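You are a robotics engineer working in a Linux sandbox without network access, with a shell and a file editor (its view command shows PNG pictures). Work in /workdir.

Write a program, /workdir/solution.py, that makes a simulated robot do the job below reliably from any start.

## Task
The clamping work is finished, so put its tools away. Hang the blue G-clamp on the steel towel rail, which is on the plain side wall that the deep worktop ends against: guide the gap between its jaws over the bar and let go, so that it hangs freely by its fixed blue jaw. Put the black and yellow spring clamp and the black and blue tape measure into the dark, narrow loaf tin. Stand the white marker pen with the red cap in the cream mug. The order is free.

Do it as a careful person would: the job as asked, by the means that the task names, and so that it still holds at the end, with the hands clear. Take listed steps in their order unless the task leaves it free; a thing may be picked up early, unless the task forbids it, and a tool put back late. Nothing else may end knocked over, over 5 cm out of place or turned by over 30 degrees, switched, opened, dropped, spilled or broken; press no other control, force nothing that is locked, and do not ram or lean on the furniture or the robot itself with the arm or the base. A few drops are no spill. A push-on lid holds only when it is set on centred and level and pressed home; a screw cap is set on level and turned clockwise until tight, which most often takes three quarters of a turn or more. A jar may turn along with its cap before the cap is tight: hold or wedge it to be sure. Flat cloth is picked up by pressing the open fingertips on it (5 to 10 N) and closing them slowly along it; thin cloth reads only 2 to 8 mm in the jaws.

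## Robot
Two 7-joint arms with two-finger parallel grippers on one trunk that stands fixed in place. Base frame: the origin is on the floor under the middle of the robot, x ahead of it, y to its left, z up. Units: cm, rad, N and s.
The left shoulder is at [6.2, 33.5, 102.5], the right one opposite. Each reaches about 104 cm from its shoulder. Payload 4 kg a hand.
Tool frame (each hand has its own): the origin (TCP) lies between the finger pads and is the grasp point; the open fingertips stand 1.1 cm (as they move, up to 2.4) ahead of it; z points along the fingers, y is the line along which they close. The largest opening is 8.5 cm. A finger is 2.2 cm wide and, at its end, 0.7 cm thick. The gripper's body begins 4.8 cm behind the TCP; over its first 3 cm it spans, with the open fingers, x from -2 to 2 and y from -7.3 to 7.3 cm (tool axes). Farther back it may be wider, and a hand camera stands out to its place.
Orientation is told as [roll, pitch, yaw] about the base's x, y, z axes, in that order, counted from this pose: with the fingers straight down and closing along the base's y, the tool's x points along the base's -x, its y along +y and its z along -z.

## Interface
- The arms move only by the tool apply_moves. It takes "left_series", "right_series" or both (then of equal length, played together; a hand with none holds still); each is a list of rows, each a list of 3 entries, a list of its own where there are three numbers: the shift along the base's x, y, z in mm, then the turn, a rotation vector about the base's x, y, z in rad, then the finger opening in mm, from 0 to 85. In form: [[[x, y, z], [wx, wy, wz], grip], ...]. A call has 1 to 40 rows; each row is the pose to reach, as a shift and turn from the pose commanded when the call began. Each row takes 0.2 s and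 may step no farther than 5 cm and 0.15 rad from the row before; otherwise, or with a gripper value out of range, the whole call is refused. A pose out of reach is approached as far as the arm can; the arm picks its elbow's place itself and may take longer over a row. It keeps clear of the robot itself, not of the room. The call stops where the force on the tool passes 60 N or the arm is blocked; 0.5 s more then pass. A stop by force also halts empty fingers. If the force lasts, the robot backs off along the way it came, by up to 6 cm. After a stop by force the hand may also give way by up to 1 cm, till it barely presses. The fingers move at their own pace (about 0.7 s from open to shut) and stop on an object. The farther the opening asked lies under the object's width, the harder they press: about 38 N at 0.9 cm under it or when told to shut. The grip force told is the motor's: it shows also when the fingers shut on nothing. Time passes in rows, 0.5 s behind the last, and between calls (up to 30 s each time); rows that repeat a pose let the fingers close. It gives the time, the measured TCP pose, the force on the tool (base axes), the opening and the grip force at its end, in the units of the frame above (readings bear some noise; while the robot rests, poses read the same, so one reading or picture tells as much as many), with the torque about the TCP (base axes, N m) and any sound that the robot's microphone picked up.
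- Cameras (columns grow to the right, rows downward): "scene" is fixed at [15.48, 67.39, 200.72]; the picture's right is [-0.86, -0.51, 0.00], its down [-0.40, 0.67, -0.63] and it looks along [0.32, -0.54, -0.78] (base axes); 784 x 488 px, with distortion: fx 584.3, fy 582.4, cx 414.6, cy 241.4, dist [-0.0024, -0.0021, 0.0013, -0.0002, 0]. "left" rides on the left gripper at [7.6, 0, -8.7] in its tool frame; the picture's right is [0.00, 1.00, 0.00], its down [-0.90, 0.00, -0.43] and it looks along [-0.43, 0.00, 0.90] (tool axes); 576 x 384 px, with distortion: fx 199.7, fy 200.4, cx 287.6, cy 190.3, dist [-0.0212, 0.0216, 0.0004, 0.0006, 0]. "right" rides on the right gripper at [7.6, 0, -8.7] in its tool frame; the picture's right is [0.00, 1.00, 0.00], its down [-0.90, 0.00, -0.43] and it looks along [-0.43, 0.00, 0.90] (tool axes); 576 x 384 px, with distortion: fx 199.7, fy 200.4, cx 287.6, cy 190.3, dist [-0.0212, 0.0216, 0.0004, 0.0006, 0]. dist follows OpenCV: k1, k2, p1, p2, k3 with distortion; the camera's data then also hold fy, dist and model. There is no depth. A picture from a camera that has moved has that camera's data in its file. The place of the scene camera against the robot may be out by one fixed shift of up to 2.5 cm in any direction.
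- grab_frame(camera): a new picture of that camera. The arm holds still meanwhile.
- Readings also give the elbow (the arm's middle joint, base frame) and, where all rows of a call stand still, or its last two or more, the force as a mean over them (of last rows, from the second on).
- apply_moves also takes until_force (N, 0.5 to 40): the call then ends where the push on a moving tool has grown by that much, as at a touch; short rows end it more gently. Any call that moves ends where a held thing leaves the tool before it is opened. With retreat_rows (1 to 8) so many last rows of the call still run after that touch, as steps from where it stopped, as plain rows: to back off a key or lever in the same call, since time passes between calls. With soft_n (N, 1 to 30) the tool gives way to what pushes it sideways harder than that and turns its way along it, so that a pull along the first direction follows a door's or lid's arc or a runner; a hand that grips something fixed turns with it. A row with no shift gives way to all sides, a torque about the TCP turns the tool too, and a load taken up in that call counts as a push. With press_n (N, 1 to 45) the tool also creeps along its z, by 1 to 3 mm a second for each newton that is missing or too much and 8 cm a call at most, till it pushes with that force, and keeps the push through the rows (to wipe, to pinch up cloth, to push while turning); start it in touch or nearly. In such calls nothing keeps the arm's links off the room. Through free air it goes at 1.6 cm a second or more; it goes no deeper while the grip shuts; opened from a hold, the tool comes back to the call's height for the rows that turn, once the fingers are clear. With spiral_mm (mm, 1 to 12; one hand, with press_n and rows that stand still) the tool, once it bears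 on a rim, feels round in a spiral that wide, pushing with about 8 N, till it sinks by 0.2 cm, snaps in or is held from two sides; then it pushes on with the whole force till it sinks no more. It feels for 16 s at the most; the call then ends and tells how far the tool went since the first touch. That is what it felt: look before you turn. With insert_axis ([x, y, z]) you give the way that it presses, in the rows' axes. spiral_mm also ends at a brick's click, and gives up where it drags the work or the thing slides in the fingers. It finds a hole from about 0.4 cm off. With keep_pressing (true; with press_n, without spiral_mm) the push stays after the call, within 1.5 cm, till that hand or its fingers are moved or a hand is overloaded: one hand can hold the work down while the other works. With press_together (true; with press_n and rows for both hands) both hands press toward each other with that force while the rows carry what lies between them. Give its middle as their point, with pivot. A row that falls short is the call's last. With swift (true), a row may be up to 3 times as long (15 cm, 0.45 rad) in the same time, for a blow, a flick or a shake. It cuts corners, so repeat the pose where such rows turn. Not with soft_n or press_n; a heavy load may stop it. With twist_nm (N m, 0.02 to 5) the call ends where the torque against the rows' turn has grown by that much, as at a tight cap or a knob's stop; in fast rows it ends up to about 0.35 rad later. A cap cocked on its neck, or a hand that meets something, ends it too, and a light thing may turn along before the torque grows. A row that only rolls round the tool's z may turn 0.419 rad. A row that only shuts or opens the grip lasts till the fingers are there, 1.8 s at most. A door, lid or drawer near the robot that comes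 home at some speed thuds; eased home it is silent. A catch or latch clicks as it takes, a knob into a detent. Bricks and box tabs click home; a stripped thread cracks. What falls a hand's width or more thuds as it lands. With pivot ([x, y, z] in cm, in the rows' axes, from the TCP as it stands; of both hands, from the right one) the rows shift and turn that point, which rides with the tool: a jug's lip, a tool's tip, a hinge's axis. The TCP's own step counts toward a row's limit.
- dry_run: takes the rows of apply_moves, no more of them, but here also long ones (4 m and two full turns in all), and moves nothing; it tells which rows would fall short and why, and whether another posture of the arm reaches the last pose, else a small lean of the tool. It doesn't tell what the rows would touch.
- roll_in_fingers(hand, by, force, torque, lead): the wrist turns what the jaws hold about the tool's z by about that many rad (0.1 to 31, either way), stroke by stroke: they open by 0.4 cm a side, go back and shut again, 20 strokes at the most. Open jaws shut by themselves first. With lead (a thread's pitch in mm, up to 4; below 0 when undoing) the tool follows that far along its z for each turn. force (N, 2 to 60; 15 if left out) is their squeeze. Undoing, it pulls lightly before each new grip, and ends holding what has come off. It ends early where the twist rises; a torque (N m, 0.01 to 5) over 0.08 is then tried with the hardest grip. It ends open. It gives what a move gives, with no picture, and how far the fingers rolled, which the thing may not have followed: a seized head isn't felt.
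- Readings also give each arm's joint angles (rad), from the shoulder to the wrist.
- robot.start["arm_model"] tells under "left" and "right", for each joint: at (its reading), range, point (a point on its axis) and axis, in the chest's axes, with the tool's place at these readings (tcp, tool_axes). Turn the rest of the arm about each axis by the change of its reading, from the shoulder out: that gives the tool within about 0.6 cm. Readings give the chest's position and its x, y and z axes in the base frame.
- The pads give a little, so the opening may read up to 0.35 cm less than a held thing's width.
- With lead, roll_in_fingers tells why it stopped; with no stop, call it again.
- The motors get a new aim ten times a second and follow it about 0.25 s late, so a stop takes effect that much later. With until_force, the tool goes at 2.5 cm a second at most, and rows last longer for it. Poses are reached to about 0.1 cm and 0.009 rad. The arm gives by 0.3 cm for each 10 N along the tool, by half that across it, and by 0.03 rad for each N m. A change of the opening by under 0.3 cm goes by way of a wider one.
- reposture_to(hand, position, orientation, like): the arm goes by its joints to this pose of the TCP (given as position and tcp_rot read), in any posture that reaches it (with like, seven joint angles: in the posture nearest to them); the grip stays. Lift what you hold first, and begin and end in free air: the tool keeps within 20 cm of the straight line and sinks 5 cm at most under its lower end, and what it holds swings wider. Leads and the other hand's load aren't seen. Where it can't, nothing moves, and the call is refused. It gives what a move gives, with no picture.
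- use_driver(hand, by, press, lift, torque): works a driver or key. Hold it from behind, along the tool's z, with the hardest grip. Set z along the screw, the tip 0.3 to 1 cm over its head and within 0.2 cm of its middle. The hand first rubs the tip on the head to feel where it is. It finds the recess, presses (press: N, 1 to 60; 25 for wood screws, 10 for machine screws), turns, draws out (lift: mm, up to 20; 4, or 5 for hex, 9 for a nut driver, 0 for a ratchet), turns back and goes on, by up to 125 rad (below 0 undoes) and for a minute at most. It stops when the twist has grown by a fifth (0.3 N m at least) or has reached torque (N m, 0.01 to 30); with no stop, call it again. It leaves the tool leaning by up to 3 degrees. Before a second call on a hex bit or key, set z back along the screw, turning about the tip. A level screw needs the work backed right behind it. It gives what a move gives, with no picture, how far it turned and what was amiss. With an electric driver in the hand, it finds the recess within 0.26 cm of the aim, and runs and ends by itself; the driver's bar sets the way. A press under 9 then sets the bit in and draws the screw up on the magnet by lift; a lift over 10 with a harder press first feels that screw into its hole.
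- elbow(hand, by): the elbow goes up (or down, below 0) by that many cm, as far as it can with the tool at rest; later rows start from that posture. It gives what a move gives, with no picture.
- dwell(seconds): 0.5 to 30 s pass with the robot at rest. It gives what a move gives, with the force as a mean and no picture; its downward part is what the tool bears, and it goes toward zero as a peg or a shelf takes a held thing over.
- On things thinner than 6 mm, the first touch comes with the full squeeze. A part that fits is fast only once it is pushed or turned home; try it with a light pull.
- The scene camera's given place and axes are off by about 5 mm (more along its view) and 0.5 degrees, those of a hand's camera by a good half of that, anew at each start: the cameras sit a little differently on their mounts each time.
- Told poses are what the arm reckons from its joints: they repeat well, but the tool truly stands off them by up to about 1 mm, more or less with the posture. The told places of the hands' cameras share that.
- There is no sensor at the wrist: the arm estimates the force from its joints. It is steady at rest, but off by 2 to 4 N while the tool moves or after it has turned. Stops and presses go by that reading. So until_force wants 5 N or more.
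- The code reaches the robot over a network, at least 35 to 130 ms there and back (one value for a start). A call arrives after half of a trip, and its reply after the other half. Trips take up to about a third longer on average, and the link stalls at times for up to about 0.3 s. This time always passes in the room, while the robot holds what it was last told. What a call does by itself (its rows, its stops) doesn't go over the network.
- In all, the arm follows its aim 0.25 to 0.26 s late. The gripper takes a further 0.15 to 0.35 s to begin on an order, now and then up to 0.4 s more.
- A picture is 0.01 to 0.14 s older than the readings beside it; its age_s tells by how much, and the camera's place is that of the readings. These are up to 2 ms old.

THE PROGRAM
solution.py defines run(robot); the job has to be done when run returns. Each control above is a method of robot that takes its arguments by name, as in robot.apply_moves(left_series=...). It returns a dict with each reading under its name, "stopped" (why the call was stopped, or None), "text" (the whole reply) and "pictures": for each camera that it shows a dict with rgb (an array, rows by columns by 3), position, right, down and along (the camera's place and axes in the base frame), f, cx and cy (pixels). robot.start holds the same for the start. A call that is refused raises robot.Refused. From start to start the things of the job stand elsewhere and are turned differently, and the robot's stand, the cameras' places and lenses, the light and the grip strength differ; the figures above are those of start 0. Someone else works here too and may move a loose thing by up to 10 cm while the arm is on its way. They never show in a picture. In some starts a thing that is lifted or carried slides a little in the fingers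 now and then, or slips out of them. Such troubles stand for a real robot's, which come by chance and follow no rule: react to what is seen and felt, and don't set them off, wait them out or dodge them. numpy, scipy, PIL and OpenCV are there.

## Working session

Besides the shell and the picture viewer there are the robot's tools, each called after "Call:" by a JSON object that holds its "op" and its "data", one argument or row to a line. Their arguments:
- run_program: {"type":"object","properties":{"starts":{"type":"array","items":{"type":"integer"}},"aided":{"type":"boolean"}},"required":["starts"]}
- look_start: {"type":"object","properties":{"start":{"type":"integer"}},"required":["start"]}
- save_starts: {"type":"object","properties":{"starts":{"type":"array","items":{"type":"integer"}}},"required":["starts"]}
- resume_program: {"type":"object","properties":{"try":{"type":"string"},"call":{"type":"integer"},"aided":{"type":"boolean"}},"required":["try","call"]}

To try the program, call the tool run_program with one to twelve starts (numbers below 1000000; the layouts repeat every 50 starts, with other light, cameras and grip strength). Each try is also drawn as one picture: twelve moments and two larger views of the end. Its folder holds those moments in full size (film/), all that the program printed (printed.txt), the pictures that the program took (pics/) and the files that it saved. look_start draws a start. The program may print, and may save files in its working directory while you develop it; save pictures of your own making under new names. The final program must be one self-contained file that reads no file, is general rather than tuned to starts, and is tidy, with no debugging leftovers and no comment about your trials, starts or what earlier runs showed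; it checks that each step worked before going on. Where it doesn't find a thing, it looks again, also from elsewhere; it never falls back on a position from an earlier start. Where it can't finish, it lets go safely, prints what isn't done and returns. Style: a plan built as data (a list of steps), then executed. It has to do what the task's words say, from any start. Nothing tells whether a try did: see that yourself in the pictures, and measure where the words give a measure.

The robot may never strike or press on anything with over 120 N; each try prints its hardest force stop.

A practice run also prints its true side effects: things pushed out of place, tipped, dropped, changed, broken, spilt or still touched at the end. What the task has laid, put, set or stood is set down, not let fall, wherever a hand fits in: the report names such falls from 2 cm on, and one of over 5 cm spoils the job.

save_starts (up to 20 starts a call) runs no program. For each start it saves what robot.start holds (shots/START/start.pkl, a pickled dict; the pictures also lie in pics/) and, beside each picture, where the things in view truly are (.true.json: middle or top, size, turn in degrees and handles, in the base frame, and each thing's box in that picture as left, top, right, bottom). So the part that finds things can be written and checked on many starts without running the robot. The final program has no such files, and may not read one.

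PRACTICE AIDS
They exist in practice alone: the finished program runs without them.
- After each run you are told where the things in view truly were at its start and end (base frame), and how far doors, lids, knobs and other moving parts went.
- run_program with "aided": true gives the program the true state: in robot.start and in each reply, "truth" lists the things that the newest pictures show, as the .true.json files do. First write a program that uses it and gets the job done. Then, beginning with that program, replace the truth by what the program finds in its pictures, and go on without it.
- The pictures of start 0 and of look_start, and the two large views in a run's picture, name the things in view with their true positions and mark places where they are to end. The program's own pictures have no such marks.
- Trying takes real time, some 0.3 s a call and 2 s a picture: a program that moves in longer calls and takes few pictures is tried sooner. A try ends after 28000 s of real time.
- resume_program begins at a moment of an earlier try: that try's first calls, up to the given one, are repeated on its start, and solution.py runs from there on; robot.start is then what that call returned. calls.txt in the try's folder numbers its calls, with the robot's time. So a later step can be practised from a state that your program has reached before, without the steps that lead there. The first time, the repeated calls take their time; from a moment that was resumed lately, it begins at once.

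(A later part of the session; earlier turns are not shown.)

View /workdir/view/o.png

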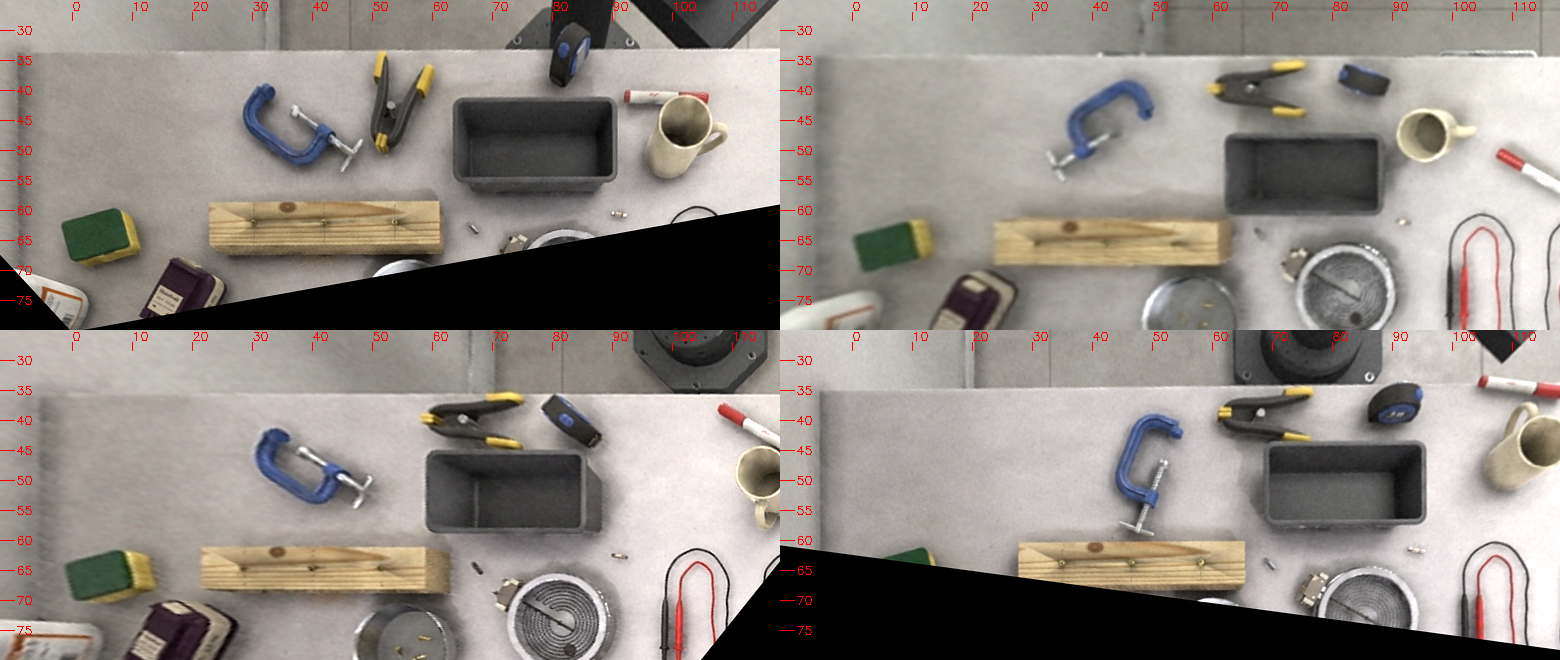

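```bash
cd /workdir && ls && cp -r src src_032 && wc -l src/*.py && cat src/h_planner.py
```

```text
build.sh
creep.py
dev.py
dev_hooks.py
dist.py
drops.py
ds1.py
e1.py
e2.py
e3.py
e4.py
ed.py
exp1.py
exp2.py
exp3.py
exp4.py
exp5.py
exp_a.py
exp_d.py
exp_s.py
exp_t.py
g40.sh
gmap.py
gseq.py
holds.py
land.py
lib.py
mkres.py
mont.py
only_g.py
ov.py
pics
runs
sb.sh
shots
solution.py
src
src_019
src_022
src_030
start0
stats.py
stats2.py
study.py
t1.py
t10.py
t11.py
t12.py
t2.py
t3.py
t4.py
t5.py
t6.py
t7.py
t8.py
t9.py
tab.py
tconf.py
tdrag.py
tin.py
tin2.py
tp1.py
tp2.py
tp3.py
tp4.py
tr.sh
tr1.py
ttilt.py
tv1.py
tv2.py
tv3.py
tv4.py
view
wid.py
xlib.py
   209 src/a_geometry.py
   176 src/b_robot.py
   154 src/c_shapes.py
   245 src/d_vision.py
    81 src/e_rail.py
   138 src/f_rig.py
   196 src/g_scene.py
   551 src/h_planner.py
   137 src/i_eyes.py
   421 src/j_job.py
  2308 total


# ------------------------------------------------------------------ planning

PARKED = np.array([0, -0.25, 0, 1.25, 0, 1.85, 1.6])
PLAY = 2.0
HANDOVER_COST = 2.5
DRAG_COST = 15.5
EASY_REACH = 68.0
EASY_SQUEEZE = 13.0
TIP_GAP = -0.05


def opening_for(width):
    """How far the fingers open to take or release something so wide."""
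    return np.minimum(width + PLAY, WIDE_OPEN)


@dataclass
class Grasps:
    """Tool poses in a thing's frame, with the width that each pinches and how far the fingertips reach past it."""
    tools: np.ndarray
    widths: np.ndarray
    bites: np.ndarray
    costs: np.ndarray

    def __getitem__(self, index):
        return Grasps(self.tools[index], self.widths[index], self.bites[index], self.costs[index])

    def load(self, name, index):
        return Load(name, inverse(self.tools[index]), self.bites[index])

    @property
    def openings(self):
        return opening_for(self.widths)

    def strain(self, shape, poses):
        """Cost of the squeeze that keeps the thing from turning in each grasp; the poses broadcast against the grasps.

        Flat pads resist a turn in the thing's own plane far better than one out of it.
        """
        pads = self.tools[:, :3, 3] + (fingertip(self.widths) - 1.2)[:, None] * self.tools[:, :3, 2]
        x, y, _ = (shape.balance - pads).T * shape.weight / EASY_SQUEEZE
        up = np.moveaxis(poses[..., 2, :3], -1, 0)
        return (x * x + y * y) * up[2] ** 2 + (0.3 * (x * up[1] - y * up[0])) ** 2

    def pull(self, shape, poses):
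        """Cost of the share of the thing's weight that draws it out toward the fingertips."""
        down = -(poses[..., 2, :3] * self.tools[:, :3, 2]).sum(axis=-1)
        return shape.weight * np.maximum(down - 0.3, 0)

    def frailty(self, shape):
        """Cost of carrying a heavy thing by a narrow part, which can roll between the pads, or with their very tips."""
        return 0.12 * (shape.weight / self.widths) ** 2 + 0.26 * (shape.weight * np.maximum(1.05 - self.bites, 0)) ** 2


def site_grasps(shape):
    """Every approach to every site that keeps the open hand off the thing."""
    angle, flip = combinations(np.radians(np.arange(0, 360, 12)), [0, np.pi])
    rows = []
    for site in shape.sites:
        frame = facing(site.point, Z if abs(site.closing[2]) < 0.5 else X, site.closing) @ turn(Z, -np.pi / 2)
        tools = frame @ turn(Y, angle) @ turn(Z, flip) @ shift(0, 0, site.bite - fingertip(site.width))
        balls = np.vstack([finger_balls(opening_for(site.width)), HAND_BODY])
        free = clearance(tools[:, None] @ shift(-np.arange(0, 6, 0.7)[:, None] * Z), balls, shape.solids(np.eye(4))).min(axis=1)
        rows += [(tool, site.width, site.bite, site.cost + 0.5 * max(0.6 - room, 0)) for tool, room in zip(tools, free) if room > 0.15]
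    return Grasps(*map(np.array, zip(*rows)))


def hand_gaps(first, second):
    """Clearance between two hands on one thing, for each pair of their grasps."""
    a, b = ([carry_balls(tool, hand_balls(opening)) for tool, opening in zip(each.tools, each.openings)] for each in (first, second))
    starts, b = np.cumsum([0] + [len(balls) for balls in b[:-1]]), np.vstack(b)
    return np.array([np.minimum.reduceat(Cluster(balls).distance(b[:, :3]) - b[:, 3], starts) for balls in a])


def cheapest_path(nodes, costs, true_cost):
    """The nodes on the cheapest way from the first to the second; only edges that come into question are worked out."""
    checked = set()
    for _ in range(1500):
        before, path = dijkstra(costs, indices=0, return_predecessors=True)[1], [1]
        while path[0] > 0:
            path.insert(0, before[path[0]])
        if path[0] < 0:
            break
        unchecked = sorted(set(zip(path, path[1:])) - checked, key=min)
        if not unchecked:
            return nodes[path]
        a, b = unchecked[0]
        costs[a, b] = costs[b, a] = true_cost(nodes[a], nodes[b])
        checked |= {(a, b), (b, a)}
    return None


@dataclass
class Stroke:
    """Straight moves of one hand through its key poses, begun in a given posture."""
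    hand: str
    keys: np.ndarray
    posture: np.ndarray
    width: float
    cost: float = 0.0
    index: int = 0

    @property
    def opening(self):
        return opening_for(self.width)


@dataclass
class Options:
    """Many possible strokes: their costs so far, the widths and the weight that they pinch, and a way to get their key poses."""
    costs: np.ndarray
    widths: np.ndarray
    weight: float
    keys: callable


class Planner:
    """Chooses grasps, places, viewpoints and ways that the arms can reach without touching anything."""

    def __init__(self, rig, scene):
        self.rig, self.scene = rig, scene
        self.random = np.random.default_rng(0)
        self.site_grasps = {name: site_grasps(shape) for name, shape in SHAPES.items() if shape.sites}
        self.onward, self.tried_holds = {}, {name: [] for name in SHAPES}
        self.waypoints = {hand: PARKED[None] for hand in HANDS}
        self.parked = {hand: Stroke(hand, arm.chain(PARKED[None])[2], PARKED, WIDE_OPEN) for hand, arm in rig.arms.items()}

    def _usual_room(self, hand):
        """The room as it is while the other arm is parked."""
        return self.scene.room() + [Cluster(self.sweep(self.parked[other(hand)]) + [0, 0, 0, 3])]

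    def _present_room(self, hand):
        return self.scene.room() + [Cluster(self.rig.cluster(other(hand)).balls + [0, 0, 0, 3])]

    def _mount(self, hand):
        return Box(shift(self.rig.arms[hand].shoulder - 10 * Z), (7, 7, 18))

    def _bay(self, hand):
        """The space beside and behind the place where an arm parks."""
        return Box(shift(-30, 125 * np.sign(self.rig.arms[hand].shoulder[1]), 100), (50, 100, 200))

    def _postures(self, hand, keys, weight, solids, origin=None):
        """For each series of tool poses, the cost of the best way to hold the arm, and its first posture.

        origin is the posture that a load is carried from or to, if that is not the present one.
        """
        arm = self.rig.arms[hand]
        q = arm.postures(keys.reshape(-1, 4, 4)).reshape(keys.shape[:2] + (-1, 7))
        places, axes, _ = arm.chain(q[:, :, :len(arm.SWIVELS)])
        room = np.tile(gap(arm.links(places), arm.RADII, solids, care=8.0).min(axis=1), 4)
        margin = arm.margin(q).min(axis=1)
        jump = abs(np.diff(q, axis=1)).max(axis=(1, 3), initial=0)
        change = abs(q[:, 0] - (self.rig.joints(hand) if origin is None else origin))
        toil = 0.12 if origin is not None or hand in self.rig.loads else 0.03
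        costs = np.tile(0.3 * arm.SWIVELS ** 2 + arm.overload(places, axes, weight).max(axis=1), 4)
        costs += 0.4 * np.sqrt(change.max(axis=-1)) + toil * change.sum(axis=-1)
        costs += 2 * np.maximum(0.45 - margin, 0) + 0.1 * (8 - room) + 0.3 * jump
        costs[(margin < 0.12) | (room < 2) | (jump > 1.0)] = np.inf
        best = costs.argmin(axis=1)
        return costs.min(axis=1), q[np.arange(len(q)), 0, best]

    def _rate(self, hand, options, solids, groups=None, room=None):
        """Total costs and postures of the options, worked out until each group's best is known."""
        arm, room = self.rig.arms[hand], room or self._usual_room(hand)
        groups = np.zeros(len(options.costs), int) if groups is None else groups
        waiting = np.argsort(options.costs)[:np.isfinite(options.costs).sum()]
        best, totals, postures = np.full(groups.max(initial=0) + 1, np.inf), np.full(len(groups), np.inf), {}
        for _ in range(60):
            batch, waiting = waiting[:250], waiting[250:]
            if not len(batch):
                break
            keys = options.keys(batch)
            steps = keys[:, :-1, None] + np.diff(keys, axis=1)[:, :, None] * np.arange(3)[:, None, None] / 3
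            steps = np.concatenate([steps.reshape(len(keys), -1, 4, 4), keys[:, -1:]], axis=1)
            free = np.where(arm.slack(arm.wrists(keys)).min(axis=1) > 1.2, 1.5, -1.0)
            for balls, against, spare, chosen in [(HAND_BODY, room + solids + [self._mount(hand)], 0.7, True)] + [
                    (finger_balls(opening_for(width)), self.scene.fittings() + solids, 0.0, options.widths[batch] == width)
                    for width in np.unique(options.widths[batch])]:
                chosen = chosen & (free > 0.2)
                free[chosen] = np.minimum(free[chosen], clearance(steps[chosen], balls, against, 2.2).min(axis=1) - spare)
            batch, keys, free = (each[free > 0.2] for each in (batch, keys, free))
            if len(batch):
                costs, q = self._postures(hand, keys, options.weight, room + solids)
                totals[batch] = options.costs[batch] + costs + 0.6 * (1.5 - free) ** 2
                postures.update(zip(batch, q))
                np.minimum.at(best, groups[batch], totals[batch])
                waiting = waiting[options.costs[waiting] + 0.5 < best[groups[waiting]]]
        return totals, postures

    def _traced(self, hand, keys, q, solids):
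        """The exact first posture, if the arm can follow the keys from it."""
        arm = self.rig.arms[hand]
        q, reached = arm.follow(q, keys[0], rounds=8)
        way = [q]
        for pose in [pose for a, b in zip(keys, keys[1:]) for pose in between(a, b, 3.0, 0.15)]:
            q, arrived = arm.follow(q, pose)
            way.append(q)
            reached &= arrived
        places, _, poses = arm.chain(np.array(way))
        room = min(gap(arm.links(places), arm.RADII, solids).min(), arm.own_gap(places, poses, self.rig.burden(hand)).min())
        return way[0] if reached and arm.margin(np.array(way)).min() > 0.06 and room > 1 else None

    def _strokes(self, hand, options, totals, postures, room=None):
        """The rated options that bear a close check, best first."""
        for index in np.argsort(totals)[:min(25, np.isfinite(totals).sum())]:
            keys = options.keys(np.array([index]))[0]
            posture = self._traced(hand, keys, postures[index], room or self._usual_room(hand))
            if posture is not None:
                yield Stroke(hand, keys, posture, options.widths[index], totals[index], index)

    def _best(self, hand, options, solids, room):
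        """The best of the options to which the arm has a way from where it is."""
        strokes = self._strokes(hand, options, *self._rate(hand, options, solids, room=room), room)
        return next((stroke for stroke in islice(strokes, 7) if self.route(hand, stroke.posture, rounds=1) is not None), None)

    def _pinches(self, name):
        """Grasps from above with the fingertips no lower than the worktop: their tool poses, and how each holds the thing."""
        grasps = self.site_grasps[name]
        tools = self.scene.poses[name] @ grasps.tools
        index, roll = combinations(np.flatnonzero((tools[:, 2, 2] < -0.55) & (abs(tools[:, 2, 1]) < 0.3)), np.radians(np.arange(-24, 25, 6)))
        grasps, tools = grasps[index], tools[index]
        points = tools[:, :3, 3] + (fingertip(grasps.widths) - grasps.bites)[:, None] * tools[:, :3, 2]
        faces = points[:, 2] + np.outer([-0.5, 0.5], grasps.widths * tools[:, 2, 1])
        tools = about(points, (roll - np.arcsin(tools[:, 2, 1]))[:, None] * unit(np.cross(tools[:, :3, 1], Z))) @ tools
        lowest = np.minimum(*[tools[:, 2, 3] + fingertip(opening) * tools[:, 2, 2] - 1.1 * abs(tools[:, 2, 0])
                              - (opening / 2 + 0.7) * abs(tools[:, 2, 1]) for opening in (grasps.widths, grasps.openings)])
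        back = np.maximum(WORKTOP + TIP_GAP - lowest, 0) / -tools[:, 2, 2]
        tools, grasps.tools = (each @ shift(-back[:, None] * Z) for each in (tools, grasps.tools))
        tips = tools[:, 2, 3] + fingertip(grasps.widths) * tools[:, 2, 2] + np.outer([-0.5, 0.5], grasps.widths * tools[:, 2, 1])
        grasps.bites = (faces - tips).min(axis=0) + 0.6 * abs(tools[:, 2, 0])
        grasps.costs += (1 + SHAPES[name].weight) * (np.maximum(0.83 - grasps.bites, 0) ** 2 + abs(roll)) + 0.5 * (1 + tools[:, 2, 2])
        for pose, width in self.tried_holds[name]:
            grasps.costs += 0.7 * (apart(grasps.tools, inverse(pose))[1] < 0.5) + 0.5 * (grasps.widths == width)
        return tools[grasps.bites > -0.2], grasps[grasps.bites > -0.2]

    def _pick_options(self, hand, name):
        """Strokes that pinch a thing and lift it away from the edge.

        Where its weight would twist it, it is first reared up on its far end. The worktop shares the weight at first.
        """
        pose, shape, arm = self.scene.poses[name], SHAPES[name], self.rig.arms[hand]
        tools, holds = self._pinches(name)
        index, rear = combinations(np.arange(len(tools)), np.radians([0, 40, 65]))
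        useful = (rear == 0) | (holds.strain(shape, pose)[index] > 1.2)
        tools, holds, rear = tools[index[useful]], holds[index[useful]], rear[useful]
        pads = tools[:, :3, 3] + tools[:, :3, 2]
        axes = unit(np.cross(Z, carry(pose, np.array([shape.balance]))[0] - pads))
        motions = np.stack([about(pads, share * rear[:, None] * axes) for share in (0, 1 / 3, 2 / 3, 1)], axis=1)
        sunk = WORKTOP - carry(motions @ pose, shape.corners[::3])[..., 2].min(axis=-1)
        rising = shift((sunk - sunk[:, :1])[..., None] * Z) @ motions @ tools[:, None]
        inward = arm.drawn_in(shift(self.scene.inward(name)) @ rising[:, -1], shape.weight)
        lifted = [arm.eased(shift(height * Z) @ inward) for height in (3.5, 12)]
        keys = np.stack([arm.eased(shift(12 * Z) @ tools), tools @ shift(-5 * Z), *np.moveaxis(rising, 1, 0),
                         shift(2 * Z) @ rising[:, -1], *lifted], axis=1)
        holds.costs += holds.strain(shape, motions[:, -1] @ pose) + 0.8 * rear
        return Options(holds.costs, holds.widths, shape.weight / 2, lambda batch: keys[batch]), holds

    def _risk(self, name, grasps, poses):
        """Cost of the chance that a thing turns in the fingers, or slides out where it would fall badly."""
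        return grasps.strain(SHAPES[name], poses) + 1.3 * self.scene.exposure(poses) * grasps.pull(SHAPES[name], poses)

    def _place_options(self, hand, name, goals, grasps):
< truncated lines 352-417 >
...  ranges = np.array([(-1.4, 1.4), (6, 18), (-7, 7), (-2, 2), (-0.6, 0.6), (0, 1.1), (0, 4)])
        veer, length, behind, aside, heading, lean, quarter = self.random.uniform(*ranges.T, (count, len(ranges))).T
        line = shift(balance) @ turn(Z, np.arctan2(*(balance - arm.shoulder)[1::-1]) + veer)
        tools = line @ shift(np.c_[behind, aside, 0 * aside]) @ turn(Z, heading - veer) @ turn(Y, -lean) @ FINGERS_DOWN
        tools = tools @ turn(Z, np.floor(quarter) * np.pi / 2) @ shift(-fingertip(0.0) * Z)
        tools[:, 2, 3] += WORKTOP + 0.3 - (carry(tools, fingers[:, :3])[..., 2] - fingers[:, 3]).min(axis=1)
        pulls = shift(-length[:, None] * line[:, :3, 0])
        ends = self._remoteness(pulls @ pose)
        costs = 0.25 * np.maximum(ends - EASY_REACH, 0) + self.scene.path_costs(name, pulls)
        costs += 0.5 * abs(aside) + 0.2 * np.maximum(behind, 0) + lean ** 2
        fair = np.flatnonzero(np.isfinite(costs) & (ends < self._remoteness(pose) - 4) & (arm.slack(arm.wrists(tools)) > 1.2))
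        tools, pulls, costs, direction = tools[fair], pulls[fair], costs[fair], -line[fair, :3, 0]
        room = np.array([clearance(shift(each * direction) @ tools, fingers, shape.solids(pose), 1.0) for each in range(4)])
        costs = np.where((room[0] > 0.3) & (room.min(axis=0) < -0.4), costs + 4 * (1 - room[0]) ** 2, np.inf)
        drawn = shift((room < 0).argmax(axis=0)[:, None] * direction) @ pulls @ tools
        keys = np.stack([arm.eased(shift(12 * Z) @ tools), shift(4 * Z) @ tools, tools, drawn, arm.eased(shift(12 * Z) @ drawn)], axis=1)
        return Options(costs, np.full(len(costs), -PLAY), 0.0, lambda batch: keys[batch])

    def _remoteness(self, poses):
        """How far each pose is from the nearer shoulder."""
        return np.min([np.linalg.norm((poses[..., :3, 3] - arm.shoulder)[..., :2], axis=-1) for arm in self.rig.arms.values()], axis=0)

    def approach(self, name, home):
        """The stroke that picks a thing up, with its load; or, if it lies too far off for a good grasp, one that drags it."""
        stroke, load = self.pick(name, home)
        remote = self.scene.bench is not None and self._remoteness(self.scene.poses[name]) > EASY_REACH
        if remote and (not stroke or stroke.cost > DRAG_COST):
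            drags = []
            for hand in HANDS:
                options = self._drag_options(hand, name)
                drags += islice(self._strokes(hand, options, *self._rate(hand, options, self.scene.solids(name))), 1)
            if drags:
                return min(drags, key=lambda drag: drag.cost), None
        if not stroke:
            raise Setback(f"no grasp of the {name} leads to the {home}")
        return stroke, load

    def still_clear(self, stroke, name):
        """Whether a stroke still keeps the hand off everything but the named thing."""
        way = np.concatenate([between(a, b, 1.0, 0.1) for a, b in zip(stroke.keys, stroke.keys[1:])])
        balls = np.vstack([finger_balls(stroke.opening), HAND_BODY])
        return clearance(way, balls, self.scene.solids(name) + self.scene.fittings()).min() > 0

    def _present_grasp(self, hand):
        load = self.rig.loads[hand]
        return Grasps(*(np.array([each]) for each in (inverse(load.pose), self.rig.opening(hand), load.bite, 0.0)))

    def place(self, hand, home, begun=None):
        """The best stroke that brings what the hand holds home, if there is one; a begun one is given up only for good reason."""
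        name = self.rig.loads[hand].name
        options = self._place_options(hand, name, self.scene.goals(name, home), self._present_grasp(hand))
        if begun:
            options.costs[begun.index] -= 0.7
        return self._best(hand, options, self.scene.solids(name), self._present_room(hand))

    def handover(self, giver, home, limit, last):
        """Strokes of giver and taker, and the taker's load, if that costs under the limit.

        Unless this is the last handover, it may be a step toward another.
        """
        name, taker = self.rig.loads[giver].name, other(giver)
        grasps, goals, found = self.site_grasps[name], self.scene.goals(name, home), []
        direct, indirect = self._onward_costs(taker, name, home)
        indirect = indirect + (np.inf if last else 0)
        costs = self._passing_costs(name, self._present_grasp(giver), np.minimum(direct, indirect))[0]
        for index in np.argsort(costs)[:min(14, (costs < limit).sum())]:
            options = self._place_options(taker, name, goals, grasps[[index]])
            placing = next(self._strokes(taker, options, *self._rate(taker, options, self.scene.solids(name))), None)
            if placing or np.isfinite(indirect[index]):
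                strokes = self._meeting(giver, grasps[[index]], placing if direct[index] < indirect[index] else None)
                if strokes:
                    found.append((costs[index] + strokes[0].cost, *strokes, grasps.load(name, index)))
            if len(found) == 6:
                break
        return min(found, key=lambda each: each[0])[1:] if found else None

    def _meeting_poses(self, present, final, count=12000):
        """Random poses for a thing between the arms: any way up, as it is held now, or as it is to end."""
        spread = self.random.uniform(0, 1, (count, 1)) * self.random.normal(size=(2, count, 3))
        poses = spin(1.5 * spread[0]) @ present
        poses[::2] = turn(Z, self.random.uniform(0, 2 * np.pi, count // 2)) @ spin(0.6 * spread[0, ::2]) @ final
        poses[:, :3, 3] = self.random.uniform([36, -30, 108], [82, 30, 130], (count, 3))
        poses[1::6, :3, 3] = present[:3, 3] + 12 * spread[1, 1::6]
        return poses

    def _meeting(self, giver, taking, placing):
        """Strokes in which the giver offers its load and the taker grasps it, well placed for the stroke that follows."""
        name, taker, present = self.rig.loads[giver].name, other(giver), self.rig.held(giver)
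        grasps = {giver: self._present_grasp(giver), taker: taking}
        origins = {giver: self.rig.joints(giver), taker: placing.posture if placing else None}
        poses = self._meeting_poses(present, placing.keys[3] @ inverse(taking.tools[0]) if placing else present)
        room, keys, postures = self.scene.room() + [self.scene.no_fly()], {}, {}
        distance, angle = apart(present, poses)
        totals = grasps[giver].frailty(SHAPES[name]) * (0.02 * distance + 0.5 * angle + self.scene.exposure(poses, caution=10))
        totals += 1.5 * self.scene.exposure(poses)
        for hand, backs in ((giver, [[0], [-8]]), (taker, [[-8], [0]])):
            arm, keys[hand] = self.rig.arms[hand], poses[:, None] @ grasps[hand].tools @ shift(backs * Z)
            wrists = arm.wrists(keys[hand])
            totals += 2 * self._risk(name, grasps[hand], poses) + 0.05 * np.maximum(15 - wrists[:, 0, 1] * np.sign(arm.shoulder[1]), 0)
            totals[(arm.slack(wrists).min(axis=1) < 4) | (wrists[:, 0, 2] < WORKTOP + 16)] = np.inf
        totals[clearance(poses, SHAPES[name].balls, room) < 4] = np.inf
        chosen = np.argsort(totals)[:400]
        for hand, origin in origins.items():
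            costs, postures[hand] = self._postures(hand, keys[hand][chosen], SHAPES[name].weight, room, origin)
            if origin is not None:
                tools = self.rig.arms[hand].chain(np.linspace(origin, postures[hand], 9))[2]
                costs += 0.4 * self._hazard(name, grasps[hand], tools).mean(axis=0)
            totals[chosen] += costs
        for i in np.argsort(totals[chosen])[:min(30, np.isfinite(totals[chosen]).sum())]:
            strokes = []
            for hand, grasp in grasps.items():
                solids = room + [Cluster(self.rig.arms[other(hand)].balls(postures[other(hand)][i]) + [0, 0, 0, 4])]
                series = keys[hand][chosen[i]]
                posture = self._traced(hand, series, postures[hand][i], solids)
                if posture is not None and clearance(series, hand_balls(grasp.openings[0]), solids).min() > 2:
                    strokes.append(Stroke(hand, series, posture, grasp.widths[0], totals[chosen[i]]))
            if len(strokes) == 2:
                return strokes
        return None

    def sweep(self, stroke):
        """Balls around all that an arm passes through in a stroke."""
        arm, q, balls = self.rig.arms[stroke.hand], stroke.posture, []
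        for key in stroke.keys:
            q = arm.follow(q, key, rounds=8)[0]
            balls += [arm.balls(q), carry_balls(key, hand_balls(stroke.opening))]
        return np.vstack(balls)

    def viewpoint(self, hand, points, distance, direction, leeway=np.pi, beside=None, count=5000):
        """A pose from which the hand's camera sees the points, from about the given distance and direction.

        leeway is the largest angle off that direction; beside is a stroke that the other arm is about to make.
        """
        arm, middle, burden = self.rig.arms[hand], points.mean(axis=0), self.rig.burden(hand)
        wanted = unit(unit(direction) + self.random.normal(size=(count, 3)) * self.random.uniform(0, 0.7, (count, 1)))
        reach = self.random.uniform(0.9, 1.3, count) + self.random.exponential(0.15, count)
        cameras = facing(middle + wanted * distance * reach[:, None], -wanted, self.random.normal(size=(count, 3)))
        cameras = cameras @ spin(self.random.uniform([-0.55, -0.4, 0], [0.05, 0.4, 0], (count, 3)))
        tools = cameras @ inverse(CAMERA_IN_TOOL)
        rival = self.sweep(beside) if beside else self.rig.cluster(other(hand)).balls
        rays = unit(carry(inverse(cameras), points))
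        seen = (abs(rays[..., 0]) < 1.25 * rays[..., 2]) & (abs(rays[..., 1]) < 0.85 * rays[..., 2])
        seen &= ~hidden(CAMERA_IN_TOOL[None, :3, 3], carry(inverse(tools), points), burden)
        seen &= ~hidden(cameras[:, :3, 3], points[None], rival[::2])
        askew = np.arccos(np.clip(wanted @ unit(direction), -1, 1))
        costs = 4 * (1 - seen.mean(axis=1)) + 1.5 * askew + 1.5 * reach + 0.3 * self._present_hazard(hand, tools)
        solids = self.scene.solids() + [self.scene.no_fly()]
        room = self._present_room(hand) + [Cluster(rival + [0, 0, 0, 7]), self._bay(other(hand))]
        costs[(seen.mean(axis=1) < 0.5) | (askew > leeway) | (arm.slack(arm.wrists(tools)) < 3)] = np.inf
        fair = np.flatnonzero(np.isfinite(costs))
        costs[fair[clearance(tools[fair], burden, room + solids) < 3]] = np.inf
        options = Options(costs, np.full(count, self.rig.opening(hand)), self.rig.weight(hand), lambda batch: tools[batch, None])
        return self._best(hand, options, solids, room)

    def _hazard(self, name, grasp, tools):
        """How far each tool pose puts a held thing at risk; that counts most where it would fall badly."""
        shape, poses = SHAPES[name], tools @ inverse(grasp.tools[0])
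        overtaxed = np.maximum(grasp.strain(shape, poses) - 1, 0)
        return 2 * overtaxed + self.scene.exposure(poses) * (10 * (overtaxed + grasp.pull(shape, poses)) + 0.6 * grasp.frailty(shape))

    def _present_hazard(self, hand, tools):
        load = self.rig.loads.get(hand)
        return self._hazard(load.name, self._present_grasp(hand), tools) if load else np.zeros(tools.shape[:-2])

    def route(self, hand, goal, rounds=4):
        """Postures from the present one to the goal, between which the joints can go straight, if there are any."""
        arm, start, burden = self.rig.arms[hand], self.rig.joints(hand), self.rig.burden(hand)
        solids = self.scene.room() + self.scene.solids() + [self.rig.cluster(other(hand))]

        def room(q):
            places, _, poses = arm.chain(q)
            return np.min([gap(arm.links(places), arm.RADII, solids) - 1, arm.own_gap(places, poses, burden),
                           clearance(poses, burden, solids + [self.scene.no_fly(), self._mount(hand)])], axis=0)

        def hazard(q):
            places, axes, poses = arm.chain(q)
            return self._present_hazard(hand, poses) + 3 * arm.overload(places, axes, self.rig.weight(hand))

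        ends = np.array([start, goal])
        tight = room(ends)[:, None] - 0.3

        def effort(a, b):
            """The length of a straight piece, weighted by its hazard; zero if it is blocked."""
            way = np.linspace(a, b, 3 + int(abs(b - a).sum() / 0.08))
            passable = (room(way) > np.minimum((tight + 8 * cdist(ends, way, "chebyshev")).min(axis=0), 3.0)).all()
            return passable * (np.linalg.norm(b - a) * (1 + hazard(way).mean()) + 0.3)

        if 0 < effort(start, goal) < np.linalg.norm(goal - start) + 0.5:
            return ends
        path = None
        for _ in range(rounds):
            known, fresh = (each[(arm.margin(each) > 0.15) & (room(each) > 3.2)]
                            for each in (self.waypoints[hand], self._postures_near(hand, ends if path is None else path)))
            nodes = np.vstack([ends, known, fresh[np.argsort(hazard(fresh) // 3, kind="stable")[:150]]])
            hazards = sum(hazard(nodes + share * (nodes[:, None] - nodes)) for share in (0.1, 0.3, 0.5)) / 8
            path = cheapest_path(nodes, cdist(nodes, nodes) * (1 + hazards + hazards.T) + 0.3, effort)
            if path is not None:
                older = self.waypoints[hand][cdist(self.waypoints[hand], path).min(axis=1) > 0]
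                self.waypoints[hand] = np.vstack([path[1:-1], older[:25]])
                if hazard(np.linspace(path[:-1], path[1:], 12)).max() < 3:
                    break
        return path

    def _postures_near(self, hand, way, count=900):
        """Random postures about a way: drawn toward the open air, to just above its start or to just above and short of its end.

        Half of them hold a load the same way up as at the end.
        """
        arm, legs = self.rig.arms[hand], self.random.integers(len(way) - 1, size=count)
        samples = way[legs] + (way[legs + 1] - way[legs]) * self.random.uniform(-0.4, 1.4, (count, 1)).clip(0, 1)
        samples += self.random.normal(size=samples.shape) * self.random.uniform(0, 0.9, (count, 1)) ** 2
        poses = arm.chain(samples)[2]
        open_air = self.random.normal(arm.shoulder * [1, 0.6, 1] + [35, 0, 35], 14, (count, 3))
        poses[:, :3, 3] += self.random.uniform(-0.3, 1, (count, 1)).clip(0) * (open_air - poses[:, :3, 3])
        first, last = arm.chain(way[[0, -1]])[2]
        if hand in self.rig.loads:
            up = poses[::2, :3, :3] @ last[2, :3]
            poses[::2] = about(poses[::2, :3, 3], unit(np.cross(up, Z)) * np.arccos(up[:, 2:].clip(-1, 1))) @ poses[::2]
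        poses[::5, :3, 3] = self.random.normal(first[:3, 3] + 9 * Z, 4, (count // 5, 3))
        poses[1::10] = shift(self.random.normal(8 * Z, 4, (count // 10, 3))) @ last @ shift(self.random.uniform(-20, 6, (count // 10, 1)).clip(max=0) * Z)
        samples[1::10] = way[-1]
        return arm.follow(samples, poses)[0]
```

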